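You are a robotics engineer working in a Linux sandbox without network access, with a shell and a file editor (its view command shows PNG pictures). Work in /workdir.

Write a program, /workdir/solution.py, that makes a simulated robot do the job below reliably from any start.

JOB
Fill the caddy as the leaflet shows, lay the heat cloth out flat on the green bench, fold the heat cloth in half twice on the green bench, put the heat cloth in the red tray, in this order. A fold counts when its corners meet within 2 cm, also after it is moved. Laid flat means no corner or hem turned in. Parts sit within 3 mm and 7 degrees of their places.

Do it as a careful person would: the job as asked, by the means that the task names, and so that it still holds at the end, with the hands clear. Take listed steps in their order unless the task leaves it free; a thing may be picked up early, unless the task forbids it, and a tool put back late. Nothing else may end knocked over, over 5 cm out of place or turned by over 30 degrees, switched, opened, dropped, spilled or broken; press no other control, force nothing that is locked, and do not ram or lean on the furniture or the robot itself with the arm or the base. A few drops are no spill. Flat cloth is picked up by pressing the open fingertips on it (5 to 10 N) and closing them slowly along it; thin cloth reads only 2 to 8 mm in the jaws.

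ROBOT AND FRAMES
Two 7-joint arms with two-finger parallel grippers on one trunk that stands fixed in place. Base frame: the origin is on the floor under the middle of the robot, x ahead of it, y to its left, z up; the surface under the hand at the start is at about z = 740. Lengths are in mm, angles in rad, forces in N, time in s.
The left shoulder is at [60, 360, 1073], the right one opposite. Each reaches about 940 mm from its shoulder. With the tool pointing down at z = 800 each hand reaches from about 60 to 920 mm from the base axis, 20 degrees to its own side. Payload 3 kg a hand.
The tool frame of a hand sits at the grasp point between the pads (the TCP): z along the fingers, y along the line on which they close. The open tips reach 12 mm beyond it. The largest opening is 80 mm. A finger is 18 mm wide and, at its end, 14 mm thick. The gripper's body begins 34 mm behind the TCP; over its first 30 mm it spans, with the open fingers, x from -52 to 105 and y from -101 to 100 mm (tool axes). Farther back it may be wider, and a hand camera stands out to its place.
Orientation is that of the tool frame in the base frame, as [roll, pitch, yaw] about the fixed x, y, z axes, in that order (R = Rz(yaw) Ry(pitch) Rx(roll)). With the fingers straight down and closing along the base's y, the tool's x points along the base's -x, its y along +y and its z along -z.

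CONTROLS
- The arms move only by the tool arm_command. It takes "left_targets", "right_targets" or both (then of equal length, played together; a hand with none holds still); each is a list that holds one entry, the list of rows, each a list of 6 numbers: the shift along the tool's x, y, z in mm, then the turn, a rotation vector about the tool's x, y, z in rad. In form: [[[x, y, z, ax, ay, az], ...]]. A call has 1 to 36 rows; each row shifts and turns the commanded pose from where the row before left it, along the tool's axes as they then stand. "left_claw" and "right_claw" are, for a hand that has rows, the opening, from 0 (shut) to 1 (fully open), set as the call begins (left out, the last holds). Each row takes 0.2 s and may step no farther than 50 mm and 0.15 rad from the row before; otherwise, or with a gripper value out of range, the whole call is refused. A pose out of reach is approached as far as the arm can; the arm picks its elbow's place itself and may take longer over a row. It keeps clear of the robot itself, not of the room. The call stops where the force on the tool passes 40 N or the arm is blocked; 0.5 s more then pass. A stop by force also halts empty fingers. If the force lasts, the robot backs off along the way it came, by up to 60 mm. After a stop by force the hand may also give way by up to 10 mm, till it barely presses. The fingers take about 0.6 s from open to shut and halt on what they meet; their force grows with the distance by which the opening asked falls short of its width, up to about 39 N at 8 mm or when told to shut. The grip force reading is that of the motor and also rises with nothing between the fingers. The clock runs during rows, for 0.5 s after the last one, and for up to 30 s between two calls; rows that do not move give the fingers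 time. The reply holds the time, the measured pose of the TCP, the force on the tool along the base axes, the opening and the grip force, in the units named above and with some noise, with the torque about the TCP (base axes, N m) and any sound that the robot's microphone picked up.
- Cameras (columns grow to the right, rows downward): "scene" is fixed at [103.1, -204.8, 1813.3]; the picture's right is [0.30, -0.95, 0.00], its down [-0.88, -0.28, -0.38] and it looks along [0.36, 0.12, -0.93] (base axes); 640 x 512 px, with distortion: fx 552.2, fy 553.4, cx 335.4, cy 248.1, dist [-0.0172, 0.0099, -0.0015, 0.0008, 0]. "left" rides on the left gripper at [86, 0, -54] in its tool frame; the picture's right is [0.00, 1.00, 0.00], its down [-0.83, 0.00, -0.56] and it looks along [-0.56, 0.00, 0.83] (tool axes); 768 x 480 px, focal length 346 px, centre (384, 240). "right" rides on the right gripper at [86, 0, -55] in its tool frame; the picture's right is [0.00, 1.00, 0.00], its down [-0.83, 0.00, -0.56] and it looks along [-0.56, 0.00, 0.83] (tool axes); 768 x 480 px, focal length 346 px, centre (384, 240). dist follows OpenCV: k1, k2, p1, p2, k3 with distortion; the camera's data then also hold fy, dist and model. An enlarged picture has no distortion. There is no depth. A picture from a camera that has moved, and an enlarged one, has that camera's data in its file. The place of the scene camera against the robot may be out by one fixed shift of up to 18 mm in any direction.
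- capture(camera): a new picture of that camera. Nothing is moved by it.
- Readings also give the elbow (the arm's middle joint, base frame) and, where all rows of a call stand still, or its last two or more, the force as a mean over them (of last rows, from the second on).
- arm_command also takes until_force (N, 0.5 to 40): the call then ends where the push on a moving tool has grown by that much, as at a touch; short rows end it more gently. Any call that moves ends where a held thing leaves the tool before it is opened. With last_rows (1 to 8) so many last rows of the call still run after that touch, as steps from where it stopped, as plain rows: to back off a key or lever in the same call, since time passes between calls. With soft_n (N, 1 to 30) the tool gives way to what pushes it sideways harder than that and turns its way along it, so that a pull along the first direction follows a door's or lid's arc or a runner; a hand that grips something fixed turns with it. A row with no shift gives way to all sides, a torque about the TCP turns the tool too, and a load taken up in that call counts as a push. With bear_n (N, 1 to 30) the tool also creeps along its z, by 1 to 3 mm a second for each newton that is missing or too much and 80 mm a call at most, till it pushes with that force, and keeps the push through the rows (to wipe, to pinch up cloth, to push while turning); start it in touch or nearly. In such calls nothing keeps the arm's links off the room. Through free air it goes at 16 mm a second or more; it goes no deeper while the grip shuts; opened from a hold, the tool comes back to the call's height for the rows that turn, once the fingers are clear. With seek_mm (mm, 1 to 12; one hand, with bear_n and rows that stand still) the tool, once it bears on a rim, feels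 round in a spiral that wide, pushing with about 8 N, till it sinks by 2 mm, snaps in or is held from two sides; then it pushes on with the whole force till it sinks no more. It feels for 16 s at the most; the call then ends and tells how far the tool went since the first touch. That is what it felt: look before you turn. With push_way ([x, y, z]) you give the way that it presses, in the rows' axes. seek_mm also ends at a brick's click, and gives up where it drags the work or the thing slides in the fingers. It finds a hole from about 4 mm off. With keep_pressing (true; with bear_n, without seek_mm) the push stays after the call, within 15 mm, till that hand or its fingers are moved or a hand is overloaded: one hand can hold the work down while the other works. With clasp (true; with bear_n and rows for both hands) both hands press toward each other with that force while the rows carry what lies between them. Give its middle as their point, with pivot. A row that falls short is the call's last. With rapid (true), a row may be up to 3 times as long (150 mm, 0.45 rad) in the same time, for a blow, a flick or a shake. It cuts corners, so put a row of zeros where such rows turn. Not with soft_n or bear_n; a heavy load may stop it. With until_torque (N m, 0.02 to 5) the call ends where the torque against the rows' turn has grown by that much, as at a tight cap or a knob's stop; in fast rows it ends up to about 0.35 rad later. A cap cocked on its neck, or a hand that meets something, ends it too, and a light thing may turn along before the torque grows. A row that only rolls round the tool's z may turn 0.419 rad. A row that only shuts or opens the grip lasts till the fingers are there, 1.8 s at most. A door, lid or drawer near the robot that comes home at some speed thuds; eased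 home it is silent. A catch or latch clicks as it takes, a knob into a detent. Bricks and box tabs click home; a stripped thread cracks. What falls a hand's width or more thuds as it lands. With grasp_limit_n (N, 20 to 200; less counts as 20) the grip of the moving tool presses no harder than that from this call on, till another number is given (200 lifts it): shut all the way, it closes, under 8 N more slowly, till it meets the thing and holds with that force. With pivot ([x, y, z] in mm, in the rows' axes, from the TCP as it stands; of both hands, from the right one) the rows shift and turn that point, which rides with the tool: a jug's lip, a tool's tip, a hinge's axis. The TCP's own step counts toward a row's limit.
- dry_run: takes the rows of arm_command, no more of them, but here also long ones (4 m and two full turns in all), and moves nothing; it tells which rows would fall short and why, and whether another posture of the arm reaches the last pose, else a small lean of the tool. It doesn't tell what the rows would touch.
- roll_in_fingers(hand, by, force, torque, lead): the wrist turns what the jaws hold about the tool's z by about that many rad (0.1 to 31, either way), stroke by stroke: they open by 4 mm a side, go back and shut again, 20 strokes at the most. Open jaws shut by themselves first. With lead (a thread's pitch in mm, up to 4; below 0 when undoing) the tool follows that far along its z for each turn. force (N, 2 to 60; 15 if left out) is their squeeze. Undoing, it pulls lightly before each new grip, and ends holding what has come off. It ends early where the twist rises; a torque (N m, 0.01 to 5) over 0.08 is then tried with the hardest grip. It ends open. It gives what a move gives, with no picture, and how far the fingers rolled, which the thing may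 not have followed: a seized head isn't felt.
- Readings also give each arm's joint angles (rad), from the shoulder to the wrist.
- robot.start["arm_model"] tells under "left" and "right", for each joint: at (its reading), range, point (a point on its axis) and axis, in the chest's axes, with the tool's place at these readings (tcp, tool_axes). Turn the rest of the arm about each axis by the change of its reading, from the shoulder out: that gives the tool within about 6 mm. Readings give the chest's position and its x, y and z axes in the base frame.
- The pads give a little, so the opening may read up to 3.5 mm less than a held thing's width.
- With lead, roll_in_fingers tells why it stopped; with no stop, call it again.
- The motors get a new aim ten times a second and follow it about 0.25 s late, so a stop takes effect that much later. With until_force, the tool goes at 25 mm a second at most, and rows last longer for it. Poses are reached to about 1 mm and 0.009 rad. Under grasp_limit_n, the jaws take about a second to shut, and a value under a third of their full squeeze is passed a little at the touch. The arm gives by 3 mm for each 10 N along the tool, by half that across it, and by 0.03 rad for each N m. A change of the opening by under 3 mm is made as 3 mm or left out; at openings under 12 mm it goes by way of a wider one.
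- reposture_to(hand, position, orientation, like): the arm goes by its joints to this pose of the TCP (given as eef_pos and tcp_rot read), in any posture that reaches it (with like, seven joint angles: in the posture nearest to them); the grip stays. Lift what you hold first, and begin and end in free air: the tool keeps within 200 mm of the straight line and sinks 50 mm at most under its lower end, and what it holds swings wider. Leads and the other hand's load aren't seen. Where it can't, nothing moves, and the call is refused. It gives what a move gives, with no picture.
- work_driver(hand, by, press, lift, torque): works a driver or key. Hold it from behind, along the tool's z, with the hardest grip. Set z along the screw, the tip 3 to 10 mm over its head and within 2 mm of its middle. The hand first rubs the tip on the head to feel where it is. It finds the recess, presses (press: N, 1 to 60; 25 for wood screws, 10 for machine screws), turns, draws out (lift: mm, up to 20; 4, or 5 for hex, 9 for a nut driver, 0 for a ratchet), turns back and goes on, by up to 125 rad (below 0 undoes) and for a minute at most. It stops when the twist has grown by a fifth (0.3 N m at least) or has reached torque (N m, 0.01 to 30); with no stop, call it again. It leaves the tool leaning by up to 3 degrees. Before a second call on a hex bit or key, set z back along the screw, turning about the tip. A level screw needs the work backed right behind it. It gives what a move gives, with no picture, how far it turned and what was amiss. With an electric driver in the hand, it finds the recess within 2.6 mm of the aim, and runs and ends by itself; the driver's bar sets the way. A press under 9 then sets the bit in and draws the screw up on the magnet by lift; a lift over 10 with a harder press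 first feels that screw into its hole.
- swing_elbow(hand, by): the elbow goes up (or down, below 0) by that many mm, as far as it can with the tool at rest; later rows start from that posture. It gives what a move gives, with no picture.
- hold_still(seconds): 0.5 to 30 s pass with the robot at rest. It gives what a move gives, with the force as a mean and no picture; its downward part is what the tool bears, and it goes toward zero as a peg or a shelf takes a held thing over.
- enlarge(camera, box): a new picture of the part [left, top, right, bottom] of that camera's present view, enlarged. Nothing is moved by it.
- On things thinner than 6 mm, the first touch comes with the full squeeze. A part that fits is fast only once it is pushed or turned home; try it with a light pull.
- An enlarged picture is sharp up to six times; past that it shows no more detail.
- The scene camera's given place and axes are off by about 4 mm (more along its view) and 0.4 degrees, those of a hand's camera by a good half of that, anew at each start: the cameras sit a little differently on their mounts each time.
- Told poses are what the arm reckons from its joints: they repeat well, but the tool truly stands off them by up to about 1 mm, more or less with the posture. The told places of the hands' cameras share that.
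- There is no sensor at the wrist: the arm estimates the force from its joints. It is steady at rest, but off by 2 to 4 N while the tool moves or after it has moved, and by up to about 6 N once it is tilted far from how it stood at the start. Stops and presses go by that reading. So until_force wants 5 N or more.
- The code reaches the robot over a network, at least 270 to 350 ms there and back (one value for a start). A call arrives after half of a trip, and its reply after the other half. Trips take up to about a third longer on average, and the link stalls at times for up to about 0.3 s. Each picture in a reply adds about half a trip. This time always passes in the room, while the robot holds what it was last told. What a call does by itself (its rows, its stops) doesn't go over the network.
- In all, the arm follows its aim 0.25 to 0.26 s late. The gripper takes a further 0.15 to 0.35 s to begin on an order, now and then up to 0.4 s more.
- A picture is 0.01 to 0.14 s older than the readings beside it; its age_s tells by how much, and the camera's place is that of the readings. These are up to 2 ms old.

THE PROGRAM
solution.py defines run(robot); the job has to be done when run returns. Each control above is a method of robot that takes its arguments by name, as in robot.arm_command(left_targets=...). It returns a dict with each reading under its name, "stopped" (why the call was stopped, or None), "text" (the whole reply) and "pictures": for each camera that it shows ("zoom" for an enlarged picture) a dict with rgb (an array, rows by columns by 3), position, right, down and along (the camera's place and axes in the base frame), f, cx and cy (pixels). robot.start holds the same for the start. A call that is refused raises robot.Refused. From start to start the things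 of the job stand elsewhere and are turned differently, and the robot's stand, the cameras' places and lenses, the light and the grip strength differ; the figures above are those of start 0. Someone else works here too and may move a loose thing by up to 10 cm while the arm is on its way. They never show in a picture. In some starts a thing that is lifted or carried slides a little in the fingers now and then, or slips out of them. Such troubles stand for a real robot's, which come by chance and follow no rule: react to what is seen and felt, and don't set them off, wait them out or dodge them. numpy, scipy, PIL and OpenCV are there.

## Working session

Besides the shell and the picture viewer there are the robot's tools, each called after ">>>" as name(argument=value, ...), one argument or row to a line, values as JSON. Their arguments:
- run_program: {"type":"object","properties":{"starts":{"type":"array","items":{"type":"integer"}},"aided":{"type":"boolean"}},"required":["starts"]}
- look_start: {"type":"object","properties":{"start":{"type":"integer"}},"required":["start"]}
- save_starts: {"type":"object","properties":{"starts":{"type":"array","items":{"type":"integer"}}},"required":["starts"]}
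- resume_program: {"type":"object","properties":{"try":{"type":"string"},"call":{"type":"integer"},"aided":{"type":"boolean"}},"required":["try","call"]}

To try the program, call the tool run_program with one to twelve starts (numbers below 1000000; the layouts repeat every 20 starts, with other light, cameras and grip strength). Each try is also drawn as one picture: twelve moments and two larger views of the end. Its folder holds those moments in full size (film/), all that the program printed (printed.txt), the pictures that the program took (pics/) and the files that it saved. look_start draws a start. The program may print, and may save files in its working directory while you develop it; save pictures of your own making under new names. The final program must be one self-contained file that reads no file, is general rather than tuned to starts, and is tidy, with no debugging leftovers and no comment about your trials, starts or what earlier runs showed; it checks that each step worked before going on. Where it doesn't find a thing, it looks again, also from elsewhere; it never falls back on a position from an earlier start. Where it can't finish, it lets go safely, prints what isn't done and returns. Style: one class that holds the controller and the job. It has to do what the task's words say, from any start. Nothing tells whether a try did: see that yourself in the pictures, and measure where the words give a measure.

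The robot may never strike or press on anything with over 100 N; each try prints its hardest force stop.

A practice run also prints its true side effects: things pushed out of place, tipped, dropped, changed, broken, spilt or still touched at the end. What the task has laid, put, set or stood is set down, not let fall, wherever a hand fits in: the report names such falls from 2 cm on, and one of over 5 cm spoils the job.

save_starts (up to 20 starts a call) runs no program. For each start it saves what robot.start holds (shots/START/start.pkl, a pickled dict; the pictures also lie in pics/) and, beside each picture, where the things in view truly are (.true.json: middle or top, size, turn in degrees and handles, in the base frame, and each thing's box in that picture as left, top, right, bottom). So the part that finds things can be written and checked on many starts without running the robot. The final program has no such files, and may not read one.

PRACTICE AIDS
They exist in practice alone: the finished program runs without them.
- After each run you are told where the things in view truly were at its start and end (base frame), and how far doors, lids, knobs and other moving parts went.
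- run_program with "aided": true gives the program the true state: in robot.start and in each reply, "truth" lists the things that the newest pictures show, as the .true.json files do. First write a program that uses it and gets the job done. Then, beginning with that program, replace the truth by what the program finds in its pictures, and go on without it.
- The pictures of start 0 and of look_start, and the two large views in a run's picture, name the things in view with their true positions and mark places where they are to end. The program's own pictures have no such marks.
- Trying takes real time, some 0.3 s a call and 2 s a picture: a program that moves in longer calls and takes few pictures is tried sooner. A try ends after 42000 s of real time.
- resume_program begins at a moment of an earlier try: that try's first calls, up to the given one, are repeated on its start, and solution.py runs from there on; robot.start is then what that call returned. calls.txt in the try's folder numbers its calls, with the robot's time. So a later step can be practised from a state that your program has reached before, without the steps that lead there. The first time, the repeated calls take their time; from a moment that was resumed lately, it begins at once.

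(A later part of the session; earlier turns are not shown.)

```bash
cd /workdir && for s in 583 580 573; do echo "== $s"; grep -vE 'can_follow|STEP|reset_posture' runs/170_start$s/log.txt | awk '/halve to/{p=1} p' | head -48 | cut -c1-260; done; grep -n "^def quartering_plans" -A75 src/35_cloth_plans.py
```

```text
== 583
[660] halve to [470.    30.    88.99] {0, 3}
[663] move ('ELBOW', [('left', ([ 313.,  166., 1142.]), ([ 682.,  -78.,  765., -181.,    0.,   -0.]))])
[677] pinch [('left', (754.1), 3.0, 7.3), ('right', (756.2), 2.7, 30.2)]
[681] pinch [('left', (754.1), 2.7, 29.9)]
[700] ironed ('', [3, 4]) [0.0, 0.0]
[727] cloth (([470.29,  26.29]), (0.5298438934802571))
[727] FOLDED 330.0 True [169. 169. 337. 338.] [10.0, 9.0] ('', [3, 4])
[732] ragged 56 [303. -53.] -136 8.0 10.0
[735] ragged 57 [637. -56.] -46 7.0 9.0
[746] quarter to [ 555.33 -139.5   200.  ] [471.74  97.48 754.53  89.09  22.     0.  ] [ 755.31 -440.   1016.05    0.    -23.      0.  ] {0, 1}
[758] pinch [('right', (757.5), 3.8, 30.2)]
[768] soft 5.3 6.5 4.15
[781] move (['stopped in row 7 (right hand): the held thing left the tool; the commanded pose is now the measured one'], [('right', ([ 755., -479., 1006.,   13.,  -12.,  -46.]), ([ 755., -611.,  785.,   10.,  -21.,  -26.]))])
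[809] stack 0 45 [-4  0  9  2] [  4   0 -14  -9] [0 1 5 6] 23 22 4.6
[814] quartered ([[0, 0, 1], [2, -4, 0], [-7, 6, 6], [-8, 15, 5]], [22])
[832] cloth (([ 542.74, -125.73]), (0.27730429292929293))
[832] FOLDED 165.0 False [164. 165. 181. 185.] [10.0] ([[0, 0, 1], [2, -4, 0], [-7, 6, 6], [-8, 15, 5]], [22])
[832] square [530. -70.   0.] [ 440. -426.    0.]
[844] cloth (([ 542.83, -125.77]), (0.2768595041322314))
[856] kinds {'right': 'hem'}
[864] grip ('stopped in row 1 (right hand): the held thing left the tool; the commanded pose is now the measured one', [('right', ([ 601. , -125.5,  757.8]), ([-0.4,  1.2,  2.7]), 17.9)])
[872] pinch [('right', (759.1), 2.7, 13.2)]
[880] one [ 685.56 -225.56  757.    -45.      0.      0.  ] [ 339.08  120.92 1210.    -45.      0.      0.  ]
[901] ATTEMPT 0
[927] cloth (([ 563.72, -109.75]), (0.2892705463728191))
[927] flaws False [(([ 530., -165.]), 216, 6, 7, '', 0), (([ 622., -101.]), 214, 45, 45, 'T', 0), (([ 646., -239.]), 72, 12, 17, 'T', 0), (([ 662., -246.]), 53, 8, 12, '', 0), (([494.,  14.]), 11, 33, 17, 'T', 0), (([521.,  13.]), 27, 31, 33, 'T', 0), (([431.,
[939] kinds {'right': 'hem', 'left': 'corner'}
[957] pinch [('right', (755.0), 3.0, 29.0), ('left', (755.2), 8.4, 9.2)]
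[968] taut 268.8 [(2.7, ([-3.6, -0.8,  0.7])), (3.0, ([ 0.4,  4.6, -0.3]))]
[968] lay -1 124 400 0 268.8 False
[980] laid [2.7, 3.0]
[1019] cloth (([473.23, -90.02]), (0.5861598943985308))
[1019] flaws False [(([ 368., -182.]), 120, 11, 11, 'T', 0), (([364., -92.]), 118, 12, 12, 'T', 0), (([364., -40.]), 95, 12, 12, 'T', 0), (([ 420., -243.]), 82, 20, 23, 'T', 0), (([ 512., -226.]), 65, 21, 25, 'T', 0), (([530.,   6.]), 59, 3, 3, '', 0), (([ 631
[1032] kinds {'right': 'hem', 'left': 'corner'}
[1049] pinch [('right', (755.2), 2.7, 8.2), ('left', (754.7), 2.7, 30.2)]
[1052] pinch [('right', (755.2), 2.3, 29.9)]
[1062] taut 282.7 [(2.7, ([ 0.5, -2.2, -0.3])), (2.3, ([-1. ,  3.4,  0.3]))]
[1062] lay 1 124 430 0 282.7 False
[1074] laid [2.7, 2.3]
[1122] cloth (([ 550.64, -111.94]), (0.8964359504132231))
[1133] cloth (([ 550.71, -111.52]), (0.8973685720844812))
[1133] flaws False [(([ 703., -145.]), 56, 7, 8, '', 0), (([ 428., -249.]), 36, 9, 6, '', 0), (([ 692., -226.]), 32, 5, 6, '', 0), (([ 676., -241.]), 17, 7, 7, '', 0)]
[1158] kinds {'left': 'corner', 'right': 'corner'}
[1171] pinch [('left', (755.2), 2.3, 30.2), ('right', (758.5), 0.0, 21.6)]
[1208] cloth (([ 542.15, -106.03]), (0.9004964416896235))
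[1208] flaws False [(([671., -76.]), 53, 11, 14, 'T', 0), (([ 693., -216.]), 36, 6, 6, '', 0), (([ 416., -223.]), 30, 7, 7, '', 0), (([ 673., -233.]), 22, 6, 7, '', 0), (([371.,   7.]), 10, 13, 11, 'T', 0)]
[1228] kinds {'left': 'corner', 'right': 'corner'}
[1248] pinch [('left', (754.0), 2.7, 9.4), ('right', (755.2), 2.3, 8.1)]
== 580
[660] halve to [450.   -30.   109.79] {0, 3}
[666] move ('ELBOW', [('left', ([ 314.,  167., 1144.]), ([ 636., -139.,  755., -160.,    8.,   -0.]))])
[678] pinch [('right', (757.8), 2.7, 9.2), ('left', (754.6), 2.9, 8.3)]
[682] pinch [('left', (754.6), 2.6, 23.2)]
[701] ironed ('', [3, 7]) [0.0, 0.0]
[728] cloth (([452.85, -31.36]), (0.5338326446280992))
[728] FOLDED 330.0 True [169. 170. 338. 340.] [7.0, 5.0] ('', [3, 7])
[733] ragged 62 [ 323. -166.] -115 5.0 7.0
[736] ragged 63 [640. -50.] -24 3.23 5.0
[748] quarter to [ 528.33 -324.5   200.  ] [428.16  36.47 754.53 110.13  22.     0.  ] [ 728.31 -590.   1016.05    0.    -23.      0.  ] {0, 1}
[761] pinch [('right', (758.7), 4.2, 23.1)]
[770] soft 5.4 7.1 3.6
[781] move (['stopped in row 26 (right hand): the held thing left the tool; the commanded pose is now the measured one'], [('right', ([ 730., -589., 1014.,    0.,  -23.,    0.]), ([ 728., -590., 1016.,    0.,  -23.,    0.]))])
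[804] move (['stopped in row 5 (right hand): the held thing left the tool; the commanded pose is now the measured one'], [('right', ([ 681., -229.,  781.,   17.,  -23.,   -0.]), ([ 447., -359.,  778.,  110.,  -23.,    0.]))])
[813] stack 0 45 [-2  0  5  1] [  0   0 -11  -3] [0 2 3 5] 13 13 3.0
[820] quartered ([[0, 0, 2], [-1, -2, 0], [-2, 1, 5], [-8, 9, 3]], [13])
[838] cloth (([ 510.9 , -314.86]), (0.2674041551882461))
[838] FOLDED 165.0 True [163. 164. 177. 177.] [10.0] ([[0, 0, 2], [-1, -2, 0], [-2, 1, 5], [-8, 9, 3]], [13])
[842] ragged 67 [ 609. -254.] 33 17.67 10.0
[842] square [ 490. -190.   20.] [ 443. -576.    0.]
[852] cloth (([ 510.85, -314.91]), (0.2673898071625344))
[864] kinds {'right': 'hem'}
[880] pinch [('right', (759.1), 0.0, 6.1)]
[884] pinch [('right', (759.0), 0.0, 17.7)]
[905] cloth (([ 498.61, -312.59]), (0.26984331955922863))
[917] kinds {'right': 'hem'}
[934] pinch [('right', (758.1), 2.2, 11.3)]
[943] one [ 689.39 -282.98  757.    -25.      0.      0.  ] [ 245.3   -75.89 1210.    -25.      0.      0.  ]
[962] ATTEMPT 0
[982] cloth (([ 521.95, -214.36]), (0.3897210743801653))
[982] flaws False [(([ 522., -128.]), 207, 12, 13, 'T', 0), (([ 542., -277.]), 172, 19, 21, 'T', 0), (([ 678., -223.]), 80, 17, 19, 'T', 0), (([ 694., -230.]), 58, 11, 13, 'T', 0), (([ 364., -160.]), 46, 4, 4, '', 0), (([ 379., -252.]), 27, 6, 8, '', 0), (([ 3
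[1008] kinds {'left': 'hem', 'right': 'corner'}
[1011] move ('ELBOW', [('left', ([ 310.,  151., 1096.]), ([ 669., -235.,  780., -207.,   32.,    2.]))])
[1017] grip ('stopped in row 2 (right hand): the force on the tool passed its limit at 48 N (the readings are from after the stop); the commanded pose is now the measured one', [('left', ([ 668.2, -234.3,  757.8]), ([-1. ,  2.7,  2.9]), 16.3), ('right', ([ 366
[1021] pinch [('left', (758.3), 2.2, 23.1), ('right', (755.2), 2.1, 21.2)]
[1034] taut 334.68 [(2.1, ([ 0.1, -2.8,  0.5])), (1.9, ([-2.4,  3.1,  0.3]))]
[1034] lay -1 124 340 0 334.68 False
[1046] laid [2.1, 1.9]
[1090] cloth (([ 408.59, -177.08]), (0.5264147153351699))
[1090] flaws False [(([ 340., -234.]), 133, 17, 15, 'T', 0), (([370.,  -9.]), 106, 11, 11, 'T', 0), (([296., -74.]), 43, 10, 13, 'T', 0), (([ 309., -151.]), 39, 14, 13, 'T', 0), (([329.,  -0.]), 24, 10, 17, 'T', 0), (([ 490., -247.]), 46, 2, 3, '', 0), (([ 401
[1104] kinds {'right': 'corner', 'left': 'corner'}
[1121] pinch [('right', (756.4), 1.9, 22.7), ('left', (753.7), 2.6, 15.8)]
[1130] taut 282.18 [(2.6, ([-1.1, -5.6,  0.2])), (1.9, ([-1.8,  3.5,  0.6]))]
[1130] lay 1 124 430 0 282.18 False
[1142] laid [2.6, 1.9]
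[1191] cloth (([ 477.29, -185.18]), (1.0169737144168962))
[1191] flaws True []
[1206] halve to [450.   -30.   107.59] {1, 2}
== 573
[795] halve to [ 450.   -170.    192.47] {0, 3}
[801] move (['stopped in row 9 (right hand): the force on the tool passed its limit at 53 N (the readings are from after the stop); the commanded pose is now the measured one'], [('right', ([ 315., -176.,  754.,   13.,   -0.,   -0.]), ([ 314., -176.,  751.,   
[803] grip ('stopped in row 3 (right hand): the force on the tool passed its limit at 51 N (the readings are from after the stop); the commanded pose is now the measured one', [('right', ([ 314.8, -175. ,  754. ]), ([1.2, 0.6, 9.3]), 45.1), ('left', ([ 612.7, 
[812] pinch [('right', (756.1), 2.7, 5.5), ('left', (754.0), 2.9, 5.4)]
[816] pinch [('right', (756.1), 2.6, 19.8), ('left', (754.1), 2.6, 20.3)]
[838] ironed ('', [5, 5]) [0.0, 0.0]
[860] cloth (([ 449.77, -167.65]), (0.5346361340679523))
[860] FOLDED 330.0 True [169. 171. 339. 340.] [10.0, 8.0] ('', [5, 5])
[865] ragged 64 [ 565. -314.] -32 9.9 10.0
[869] ragged 65 [492.  14.] 58 6.0 8.0
[882] quarter to [ 555.33 -229.5   200.  ] [ 382.44 -183.03  755.18  192.59   11.      0.  ] [ 753.29 -530.   1014.95    0.    -34.     -0.  ] {0, 1}
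[890] grip ('stopped in row 3 (right hand): the force on the tool passed its limit at 60 N (the readings are from after the stop); the commanded pose is now the measured one', [('right', ([ 382.2, -183.1,  755.5]), ([ 2.2, -0.1,  2.6]), 42.0)])
[896] pinch [('right', (758.2), 2.4, 18.0)]
[919] grip ('stopped in row 3 (right hand): the force on the tool passed its limit at 54 N (the readings are from after the stop); the commanded pose is now the measured one', [('right', ([ 379.5, -183.5,  755.5]), ([ 0.1, -1.3,  1.6]), 32.5)])
[920] grip ('stopped in row 1 (right hand): the force on the tool passed its limit at 50 N (the readings are from after the stop); the commanded pose is now the measured one', [('right', ([ 380. , -182.8,  755.7]), ([0. , 0.3, 2.4]), 13.9)])
[928] pinch [('right', (756.7), 2.7, 5.4)]
[931] pinch [('right', (756.9), 2.4, 20.0)]
[960] grip ('stopped in row 3 (right hand): the force on the tool passed its limit at 50 N (the readings are from after the stop); the commanded pose is now the measured one', [('right', ([ 374.7, -183.4,  755.4]), ([1.2, 1. , 2.1]), 41.7)])
[962] grip ('stopped in row 1 (right hand): the force on the tool passed its limit at 49 N (the readings are from after the stop); the commanded pose is now the measured one', [('right', ([ 375.4, -183.4,  755.2]), ([ 0. , -1.1,  4.3]), 18.5)])
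[965] pinch [('right', (757.2), 3.1, 13.5)]
[978] soft 4.1 3.1 3.6
[980] move (['stopped in row 4 (right hand): the held thing left the tool; the commanded pose is now the measured one'], [('right', ([ 390., -181.,  806.,  193.,    7.,   -0.]), ([ 519., -153., 1020.,  193.,  -34.,    0.]))])
[1022] stack 0 45 [-23   0  -7 -35] [ 34   0 -27   4] [ 0  2 13 10] 65 63 2.4
[1027] quartered ([[0, 0, 2], [21, -34, 0], [-11, -33, 10], [-28, 6, 13]], [65])
[1049] cloth (([ 555.87, -219.23]), (0.27612775482093666))
[1049] FOLDED 165.0 False [158. 178. 181. 193.] [3.0] ([[0, 0, 2], [21, -34, 0], [-11, -33, 10], [-28, 6, 13]], [65])
[1049] square [ 470. -150.   20.] [ 443. -519.    0.]
[1062] cloth (([ 555.78, -219.18]), (0.27592688246097336))
[1075] kinds {'left': 'corner'}
[1080] move ('ELBOW', [('left', ([ 283.,  133., 1148.]), ([ 615., -169.,  757.,  -85.,   -8.,   -0.]))])
[1088] pinch [('left', (758.8), 2.0, 20.3)]
[1098] one [ 685.12 -150.    759.62    0.    -24.      0.  ] [ 200. -150. 1210.    0.  -24.    0.]
[1114] move ('ELBOW', [('left', ([ 279.,  126., 1135.]), ([ 685., -150.,  774.,   -0.,  -24.,   -0.]))])
[1116] ATTEMPT 0
[1133] cloth (([ 560.01, -166.53]), (0.2883666207529844))
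[1133] flaws False [(([ 643., -111.]), 172, 19, 19, 'T', 0), (([ 587., -244.]), 172, 21, 23, 'T', 0), (([518., -96.]), 107, 15, 15, 'T', 0), (([ 730., -175.]), 80, 21, 25, 'T', 0), (([ 661., -201.]), 77, 4, 6, '', 0), (([ 400., -192.]), 28, 19, 25, 'T', 0), ((
[1150] kinds {'left': 'hem', 'right': 'corner'}
[1155] move ('ELBOW', [('left', ([ 303.,  152., 1140.]), ([ 674., -143.,  757., -211.,   16.,    2.]))])
[1159] grip ('stopped in row 2 (left hand): the held thing left the tool; the commanded pose is now the measured one', [('left', ([ 674.4, -143.7,  758.1]), ([0.3, 0.3, 1.3]), 15.3), ('right', ([ 418.4, -192.9,  755.3]), ([ 1.6, -1.6,  2.6]), 16.3)])
[1166] pinch [('left', (758.5), 5.8, 2.1), ('right', (756.1), 2.7, 18.8)]
[1174] pinch [('left', (758.4), 4.8, 2.4)]
[1177] pinch [('left', (758.4), 2.7, 19.7)]
[1190] taut 316.04 [(2.6, ([ 3. , -2.9, -0.3])), (2.6, ([-0.5,  3.5, -0.2]))]
[1190] lay -1 124 330 0 316.04 False
[1202] laid [2.6, 2.9]
[1271] tray [ 443. -432.    0.] [ 440. -432.    0.] 0
[1276] UNFINISHED dev time limit
[1276] end
356:def quartering_plans(middle, inward, twist, tracks, points):
357-    """Ways for the right hand to take a halved cloth by the middle of its crease and lead it along a track, best first.
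358-
359-    The hand begins with a lean away from the cloth, and turns by 45 degrees as it rises. So the cloth hangs flat,
360-    folded again, with all its corners lowest. Drawn over an edge, its layers stay taut and do not shift on each other.
361-    """
362-    spot, plans = middle + inward * 17, []
363-    for lean, turns in product((22, 11, 33, 0), (0, 360)):
364-        pinch = pose_with(FINGERTIP, at(spot, BENCH + 3.4), tool_pose(spot, 0, bearing(-inward) + turns, lean))
365-        lift = pinch + [np.r_[inward * 30, 120, 0, -10, 0], np.r_[inward * 140, 265, 0, -45, 0]]
366-        if strain('right', np.vstack([pinch, raised(pinch, 900), lift])).max() > 0 or clearance(pinch, 42, points)[0] < 8:
367-            continue
368-        for cost, track in tracks:
369-            way = drawing(track, twist, lean)
370-            path = np.vstack([lift, way.lay, way.bend])
371-            slack = -strain('right', np.vstack([pinch, path])).max()
372-            if slack > 0:
373-                plans.append(Record(**vars(way), poses={'right': pinch}, paths={'right': path},
374-                                    pinches={'right': Record(place=spot, along=bearing(inward), opening=42)},
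375-                                    cost=cost + 2 * abs(lean - 22) - min(slack, 40) / 2))
376-    return (plan for plan in sorted(plans, key=lambda plan: plan.cost)
377-            if room_along(np.vstack([plan.lay[-12:], plan.bend[1::3]]), 30, points) > 10)
378-
379-
380-def stowing_path(grip, angle, tray):
381-    """The way on which a hand draws the folded cloth, whose diagonal has an angle, square into the tray.
382-
383-    The cloth trails like a cart, and the hand turns with it. It never hangs, so its layers stay together.
384-    """
385-    knots = np.repeat(grip[:2] + grid((-240, -240), (241, 241), 20).reshape(-1, 2), 4, 0)
386-    corners = tray[2] + np.resize([-135, -45, 45, 135], len(knots))
387-    shares = np.linspace(0, 1, 21)[:, None, None]
388-    points = (1 - shares) ** 2 * grip[:2] + 2 * shares * (1 - shares) * knots + shares ** 2 * (tray[:2] + heading(corners) * 80)
389-    steps, turns, skews = np.diff(points, axis=0), [0 * corners], []
390-    for step in steps:
391-        skews.append(wrap(bearing(step.T) - angle - turns[-1]))
392-        turns.append(turns[-1] + np.degrees(np.sin(np.radians(skews[-1])) * norm(step) / 150))
393-    rises = np.minimum(3 + norm(points - grip[:2]), 60)
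394-    paths = grip + np.dstack([points - grip[:2], rises, turns, 0 * points])
395-    costs = (np.abs(wrap(angle + turns[-1] - corners)) + 0.15 * np.abs(skews).max(0) + 0.02 * norm(steps).sum(0)
396-             + np.maximum(strain('right', paths.reshape(-1, 6)), 0).reshape(rises.shape).max(0))
397-    path = paths[1:, costs.argmin()]
398-    return np.vstack([path, path[-1] + np.r_[heading(corners[costs.argmin()]) * 22, -54, 0, 0, 0]])
399-
400-
401-def stowing_plans(foot, outward, angle, tray, sunk):
402-    """Ways for the right hand to take the folded cloth by a fin, and to draw it into the tray, best first.
403-
404-    The outer finger goes lower than the inner one. Where the fin has sunk, they stand so as to pinch up a new one.
405-    """
406-    plans, opening = [], 42 if sunk else 46
407-    for turn in range(-450, 451, 180):
408-        grip = tool_pose(foot, BENCH + 17.5, bearing(outward) + turn)
409-        starts = np.array([grip + np.r_[outward * out, -1.5 - roll / 4, 0, 0, roll * np.sign(wrap(turn))]
410-                           for out, roll in (((-2, 4), (-5, 4)) if sunk else ((7, 3), (3, 3), (1, 0)))])
411-        path = stowing_path(grip, angle, tray)
412-        for start in starts[clearance(starts, opening, tray_points(tray)) > 2][:1]:
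413-            plans.append(Record(poses={'right': start}, paths={'right': path}, grip=grip,
414-                                pinches={'right': Record(place=foot, along=bearing(outward) + 90, opening=opening)},
415-                                cost=strain('right', path).max() + 0.3 * np.abs(path[:, 3] - 45).max()))
416-    return sorted(plans, key=lambda plan: plan.cost)[:2]
417-
418-
419-def resting_places(room_at, area, angles, wish):
420-    """Poses near a wish at which the points of an area have room, best first; early angles are liked better."""
421-    centres = grid((310, -330), (800, 200), 20).reshape(-1, 2)
422-    found = []
423-    for rank, angle in enumerate(angles):
424-        room = room_at(centres[:, None] + turned(area, angle)).min(1)
425-        costs = 0.1 * norm(centres - wish) + 2 * rank + np.interp(room, (-200, 15, 35, 70), (700, 40, 8, 0))
426-        found += [(cost, np.append(centre, angle)) for cost, centre in zip(costs, centres)]
427-    return [pose for _, pose in sorted(found, key=lambda each: each[0])[:250]]
428-
429-
430-def work_square(room_at, points):
431-    """The pose at which the spread cloth has most room while both hands reach its corners."""
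```

```bash
cd /workdir && cat dev/steps.py; cat src/30_cloth_vision.py
```

```text
exec(open('/workdir/dev/V.py').read().split("if __name__")[0])
def sload(f):
    d=pickle.load(open(f,'rb')); c=Record(**d['cloth']); n=d['shape']
    c.cells=d['origin']+np.stack(np.meshgrid(np.arange(n[0]),np.arange(n[1]),indexing='ij'),-1)*1.25
    c.im=cv2.imdecode(d['im'],1); c.d=d
    c.px=lambda p: tuple(int(round(n[0]-1-a)) for a in ((np.asarray(p)[:2]-d['origin'])/1.25)[::-1])
    return c


# ---------------------------------------------------------------- seeing the cloth

CLOTH = 330.0
CLOTH_TOP = BENCH + 1.5
INSET = 25.0  # how far from a corner the fingers take a hem
RIBS = 9.7    # spacing of the ribs of the weave


def height_map(views, cells):
    """The height of the surface over each cell, from where the grain of the views agrees best.

    Where glare leaves no grain, it is taken to be low.
    """
    def smooth(image, width):
        return cv2.GaussianBlur(image, (0, 0), width)

    grains = []
    for view in views:
        grey = np.log(view.rgb.mean(-1) + 10)
        grain = smooth(grey, 0.8) - smooth(grey, 3.0)
        grains.append(np.dstack([grain / np.sqrt(smooth(grain ** 2, 3.0) + 1e-5), view.free]))
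    levels = np.r_[np.arange(-3, 15, 1.0), np.arange(15, 70, 2.0)]
    agreement = []
    for level in levels:
        seen = [sample(view, grain, at(cells, BENCH + level)) for view, grain in zip(views, grains)]
        pairs = [(one[..., 1] * other[..., 1], one[..., 0] * other[..., 0]) for one, other in combinations(seen, 2)]
        agreement.append(smooth(sum(free * match for free, match in pairs), 3.0)
                         / np.maximum(smooth(sum(free for free, _ in pairs), 3.0), 0.5))
    glare = np.max([sample(view, view.rgb[..., 1], at(cells, CLOTH_TOP)) for view in views], 0) > 245
    return np.float32(np.where(glare & (np.max(agreement, 0) < 0.35), 3, levels[np.argmax(agreement, 0)]))


def mounting_shift(views, cells):
    """How far a camera is out sideways, from two views that it took at one place, half a turn apart."""
    points, step = at(cells, CLOTH_TOP), cells[1, 0, 0] - cells[0, 0, 0]
    first, second = (cv2.GaussianBlur(blend([view], 'bench', points)[0], (0, 0), 2) for view in views)
    free = grown(blend(views, 'bench', points)[1] > 1.99, -12)
    with suppress(cv2.error):
        warp = cv2.findTransformECC(first, second, np.eye(2, 3, dtype=np.float32), cv2.MOTION_TRANSLATION,
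                                    (3, 50, 1e-5), np.uint8(free), 5)[1]
        return np.clip(warp[::-1, 2] * step @ views[0].axes[:2, :2] / 2, -9, 9)
    return np.zeros(2)


def outline_of(mask, cells, spacing=2.0):
    """The border of a mask as evenly spaced points, counterclockwise."""
    border = max(cv2.findContours(np.uint8(mask), cv2.RETR_EXTERNAL, cv2.CHAIN_APPROX_NONE)[0], key=len)[:, 0]
    points = cells[border[:, 1], border[:, 0]]
    points = sum(np.roll(points, shift, 0) * weight for shift, weight in ((-1, 0.25), (0, 0.5), (1, 0.25)))
    if cv2.contourArea(np.float32(points), oriented=True) < 0:
        points = points[::-1]
    lengths = np.r_[0, np.cumsum(norm(np.diff(points, axis=0)))]
    return np.column_stack([np.interp(np.arange(0, lengths[-1], spacing), lengths, axis) for axis in points.T])


def weave(view):
    """Per pixel, the fine changes of brightness, with the strong ones cut off."""
    grey = np.log(view.rgb.mean(-1) + 10)
    return np.clip(grey - cv2.GaussianBlur(grey, (0, 0), 6), -0.1, 0.1) * view.free


def find_cloth(views, cells, allowed):
    """The cloth as the views show it: its mask, heights, shades, outline and share of its full area. Or None."""
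    step = cells[1, 0, 0] - cells[0, 0, 0]
    colour, _ = blend(views, 'cloth', at(cells, CLOTH_TOP))
    mask = largest(opened(binary_fill_holes((colour > 0.6) & allowed), 2 / step))
    if mask.sum() * step ** 2 < 0.05 * CLOTH ** 2:
        return None
    heights = cv2.medianBlur(height_map(views, cells), 5)
    shades = sum(sample(view, weave(view), at(cells, CLOTH_TOP)) for view in views)
    return Record(cells=cells, mask=mask, heights=heights, shades=shades, outline=outline_of(mask, cells),
                  centre=cells[mask].mean(0), share=mask.sum() * step ** 2 / CLOTH ** 2)


def value_at(cloth, values, points):
    """The values of a map of the cloth's cells at points."""
    indices = (points - cloth.cells[0, 0]) / (cloth.cells[1, 0, 0] - cloth.cells[0, 0, 0])
    return map_coordinates(np.float32(values), np.moveaxis(indices, -1, 0), order=1)


def height_near(cloth, place, radius, percentile=70):
    near = cloth.mask & (norm(cloth.cells - place) < radius)
    return float(np.percentile(cloth.heights[near], percentile)) if near.any() else 0.0


def meeting(first, second):
    """Where two lines meet, each given by a point and a direction."""
    normal = across(second[1])
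    slope = first[1] @ normal
    return first[0] + first[1] * ((second[0] - first[0]) @ normal) / (slope if abs(slope) > 1e-6 else 1e-6)


def find_tips(outline, reach, widest):
    """The inner angle at each point of an outline, over so many points to either side, and a mask of its tips."""
    back, ahead = (np.roll(outline, shift, 0) - outline for shift in (reach, -reach))
    angles = (bearing(back.T) - bearing(ahead.T)) % 360
    return angles, (angles == minimum_filter1d(angles, 2 * reach - 1, mode='wrap')) & (angles < widest)


def find_holds(cloth, deep=0):
    """The places of the outline at which the cloth may be taken: its tips, and where it runs straight.

    Each has the directions of its hems, ahead and back, and a worth that is highest for a true corner.
    A hold that is one or two steps deep has both fingers on the cloth, and so takes only the top layer.
    """
    outline = cloth.outline
    angles, tips = find_tips(outline, 11, 125)
    straight = (np.abs(angles - 180) < 25) & (np.arange(len(outline)) % 7 == 0)
    holds = []
    for index in np.flatnonzero(tips | straight):
        place = outline[index]
        if tips[index]:
            arms = [outline[(index + way * np.arange(4, 17)) % len(outline)] for way in (1, -1)]
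            lines = [(arm.mean(0), unit(arm[-5:].mean(0) - arm[:5].mean(0))) for arm in arms]
            hems, blunt = [way for _, way in lines], norm(meeting(*lines) - place)
            bend = max(np.ptp((arm - point) @ across(way)) for arm, (point, way) in zip(arms, lines))
            worth = (np.interp(angles[index], (45, 75, 103, 125), (0.4, 1, 1, 0.4))
                     * np.interp(bend, (2, 8), (1, 0.6)) * np.interp(blunt, (3, 9), (1, 0.6)))
            place = meeting(*lines) if blunt < 4 else place
        else:
            hems = unit(outline[(index + 11) % len(outline)] - outline[index - 11]) * [[1], [-1]]
            worth = np.interp(abs(angles[index] - 180), (8, 25), (0.6, 0.45))
        holds.append(Record(place=place, hems=hems, worth=worth, angle=angles[index], along=2.0 * index,
                            deep=deep * (angles[index] > 65), vain=False))
    return holds


def fit_quadrangle(outline):
    """The corners, counterclockwise, of the four-sided shape that an outline follows."""
    corners = cv2.boxPoints(cv2.minAreaRect(np.float32(outline))).astype(float)
    if cv2.contourArea(np.float32(corners), oriented=True) < 0:
        corners = corners[::-1]
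    for reach in (25, 8, 4):
        lines = []
        for start, end in zip(corners, np.roll(corners, -1, 0)):
            way, length = unit(end - start), norm(end - start)
            along, inside = (outline - start) @ way, (outline - start) @ across(way)
            near = (along > 20) & (along < length - 20) & (np.abs(inside) < reach)
            slope, offset = np.polyfit(along[near], inside[near], 1) if near.sum() > 20 else (0, 0)
            lines.append((start + across(way) * offset, unit(way + across(way) * slope)))
        corners = np.array([meeting(lines[index - 1], lines[index]) for index in range(4)])
    return corners


def find_corners(cloth):
    """The corners of a cloth that lies four-sided: where each should be, its true tip, and the way out."""
    corners = fit_quadrangle(cloth.outline)
    sides = unit(np.roll(corners, -1, 0) - corners)
    ways = unit(np.roll(sides, 1, 0) - sides)
    return corners, cloth.outline[(cloth.outline @ ways.T).argmax(0)], ways


def find_middles(cloth):
    """The middle of each side of a cloth that lies four-sided, halfway between its tips, and the ways in."""
    tips = find_corners(cloth)[1]
    ways = unit(np.roll(tips, -1, 0) - tips)
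    middles = (np.roll(tips, -1, 0) + tips) / 2
    for middle, way in zip(middles, ways):
        along, inside = (cloth.outline - middle) @ way, (cloth.outline - middle) @ across(way)
        middle += across(way) * np.median(inside[np.argsort(np.abs(along) + np.abs(inside) / 4)[:9]])
    return middles, across(ways)


def side_toward(cloth, direction):
    """The middle of the side of the cloth that faces a direction, and the way in from there."""
    middles, ways = find_middles(cloth)
    index = (ways @ heading(direction)).argmin()
    return middles[index], ways[index]


def flaw_at(cloth, place, way, lack):
    """What is amiss at a place on the outline: how much cloth is lacking there, and how far it stands up.

    It is a tent if it also stands up well inside the hem's proper line, and a curl otherwise.
    """
    edge, behind = (height_near(cloth, place - way * depth, 6, 50) for depth in (6, max(25 - lack, 10)))
    thickness = height_near(cloth, place - way * 8, 20)
    height, tent = min(max(edge, behind), 2 * thickness + 3), behind > 8 and thickness > 6.5
    high = cloth.mask & (norm(cloth.cells - place) < 36) & (cloth.heights > 0.75 * height)
    if tent and high.any():
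        place = place + across(way) * ((cloth.cells[high].mean(0) - place) @ across(way))
    return Record(place=place, way=way, lack=lack, height=height, tent=tent, thickness=thickness)


def find_flaws(cloth):
    """Where the cloth falls short of a full square or stands up, worst first, each with the way to its hem's middle.

    Of two opposite hems that may be the cause of a lack, the one that is turned in is the thicker.
    """
    tree, (corners, tips, ways) = KDTree(cloth.outline), find_corners(cloth)
    ends = np.where(norm(tips - corners)[:, None] > 9, corners, tips)
    sides = np.roll(ends, -1, 0) - ends
    lacks = np.maximum(CLOTH - 2 - norm(sides), 0)
    shares = np.linspace(0.1, 0.9, 17)[:, None]
    at_corners, at_hems = [], []
    for index, (corner, end, side) in enumerate(zip(corners, ends, sides)):
        outward = -across(unit(side))
        hem = end + side * shares + outward * np.interp(shares, (0, 1), lacks[[index - 1, index - 3]])
        for flaws, points, way, most, highest in ((at_corners, corner[None], ways[index], 8, 8.5), (at_hems, hem, outward, 10, 14)):
            depths, nearest = tree.query(points)
            depths *= value_at(cloth, cloth.mask, points) < 0.5
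            found = [flaw_at(cloth, place, unit(point - place + 10 * way) if depth else way, depth)
                     for point, place, depth in zip(points, cloth.outline[nearest], depths)]
            sizes = np.array([max(flaw.lack / most, flaw.height / highest) for flaw in found])
            weights = np.cumsum(sizes ** 3 * (sizes > 1))
            if weights[-1]:
                flaws.append(found[np.searchsorted(weights, weights[-1] / 2)])
    for flaw in at_corners:  # a tip that stands upright is too thin to show its height
        flaw.height = max(flaw.height, 9.5 * (8 < flaw.lack < 15))
    flaws = at_corners + [flaw for flaw in at_hems if flaw.thickness > 4.5 or not any(
        flaw.way @ other.way < -0.95 and other.thickness >= flaw.thickness + 2 for other in at_hems)]
    for flaw in flaws:
        hem = unit(sides[np.abs(sides @ flaw.way).argmin()])
        flaw.hem = hem * np.sign((cloth.centre - flaw.place) @ hem)
    return sorted(flaws, key=lambda flaw: -max(flaw.lack, flaw.height) * min(flaw.thickness + 1, 8))


def side_lengths(corners):
    return norm(np.roll(corners, -1, 0) - corners)


def is_flat(cloth, blunt):
    """Whether the cloth is a full square, with straight hems, and corners that a curl makes no more than so blunt."""
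    corners, tips, _ = find_corners(cloth)
    hems = np.linspace(corners, np.roll(corners, -1, 0), 40)
    lacks = KDTree(cloth.outline).query(hems)[0] * (value_at(cloth, cloth.mask, hems) < 0.5)
    return (side_lengths(corners).min() > CLOTH - 9 and side_lengths(tips).min() > CLOTH - 13
            and lacks.max() < blunt and lacks[3:-3].max() < 8.5)


def find_bias(cloth):
    """The direction of the flat cloth's diagonal that runs across the fine ribs of its weave."""
    step = cloth.cells[1, 0, 0] - cloth.cells[0, 0, 0]
    waves = np.stack(np.meshgrid(*(np.fft.fftfreq(count, step) for count in cloth.mask.shape), indexing='ij'), -1)
    strength = np.abs(np.fft.fft2(cloth.shades * grown(cloth.mask, -10)))
    return bearing(max(find_corners(cloth)[2], key=lambda way: strength[norm(waves * RIBS - way) < 0.15].max()))


def upper_side(cloth, bias):
    """The way to the half of a flat cloth that is best on top in the first fold; the longer, the more it matters.

    A curled corner on the bias would be tucked in underneath. One off the bias would stand up on the folded cloth.
    """
    upper = np.zeros(2)
    for corner, tip, way in zip(*find_corners(cloth)):
        curl = max(height_near(cloth, tip - way * 3, 8, 50) - height_near(cloth, tip - way * 80, 45, 30),
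                   11 * ((corner - tip) @ way > 8))
        on_bias = abs(way @ heading(bias)) > 0.707
        upper += way * np.interp(curl, (2, 4, 7, 13), (0, 0.05, 0.4, 1.2) if on_bias else (0, -0.25, -0.7, -1))
    return upper


def excess(cloth, length):
    """By how much the cloth's sides are longer than half its width and a length, least first."""
    return np.sort(np.sort(side_lengths(fit_quadrangle(cloth.outline))) - np.repeat((CLOTH / 2, length), 2))


def is_oblong(cloth, length):
    """Whether the cloth is a rectangle of half its width and a length."""
    corners, tips, _ = find_corners(cloth)
    least, *_, most = excess(cloth, length)
    return -8 < least and most < 16 and norm(tips - corners).max() < 40


def loose_corners(cloth, crease):
    """The corners of a folded cloth that lie opposite the direction of the crease: their tips, ways out and heights."""
    return [Record(place=tip, way=way, height=min(height_near(cloth, tip - way * 14, 14, 85), 20))
            for _, tip, way in zip(*find_corners(cloth)) if way @ heading(crease) < -0.4]


def raggedness(view, corner, floor):
    """About how far the layers of a loose corner are apart, over a floor at a height.

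    It shows in how blunt and how notched the corner is, and in the span of the tips that stick out of it.
    """
    cells = grid(corner.place - 100, corner.place + 100, 0.5)
    mask = largest(opened(blend([view], 'cloth', at(cells, BENCH + 4))[0] > 0.5, 1))
    if mask.mean() < 0.02:
        return np.inf
    outline = outline_of(mask, cells, 1.0)
    outline = outline - outline[(outline @ corner.way).argmax()]
    near = np.float32(outline[norm(outline) < 55])
    notch = -gap(cv2.convexHull(near)[:, 0], near).min()
    frames = (turned(near, turn - bearing(corner.way)) for turn in range(20, 71))
    blunt = min(points.max(0).sum() - points.sum(1).max() for points in frames)
    tips = outline[find_tips(outline, 4, 140)[1] & (norm(outline) < 45)]
    return max(blunt + 2 * notch, np.hypot(norm(tips[:, None] - tips).max(initial=0), corner.height - floor - 2))
```

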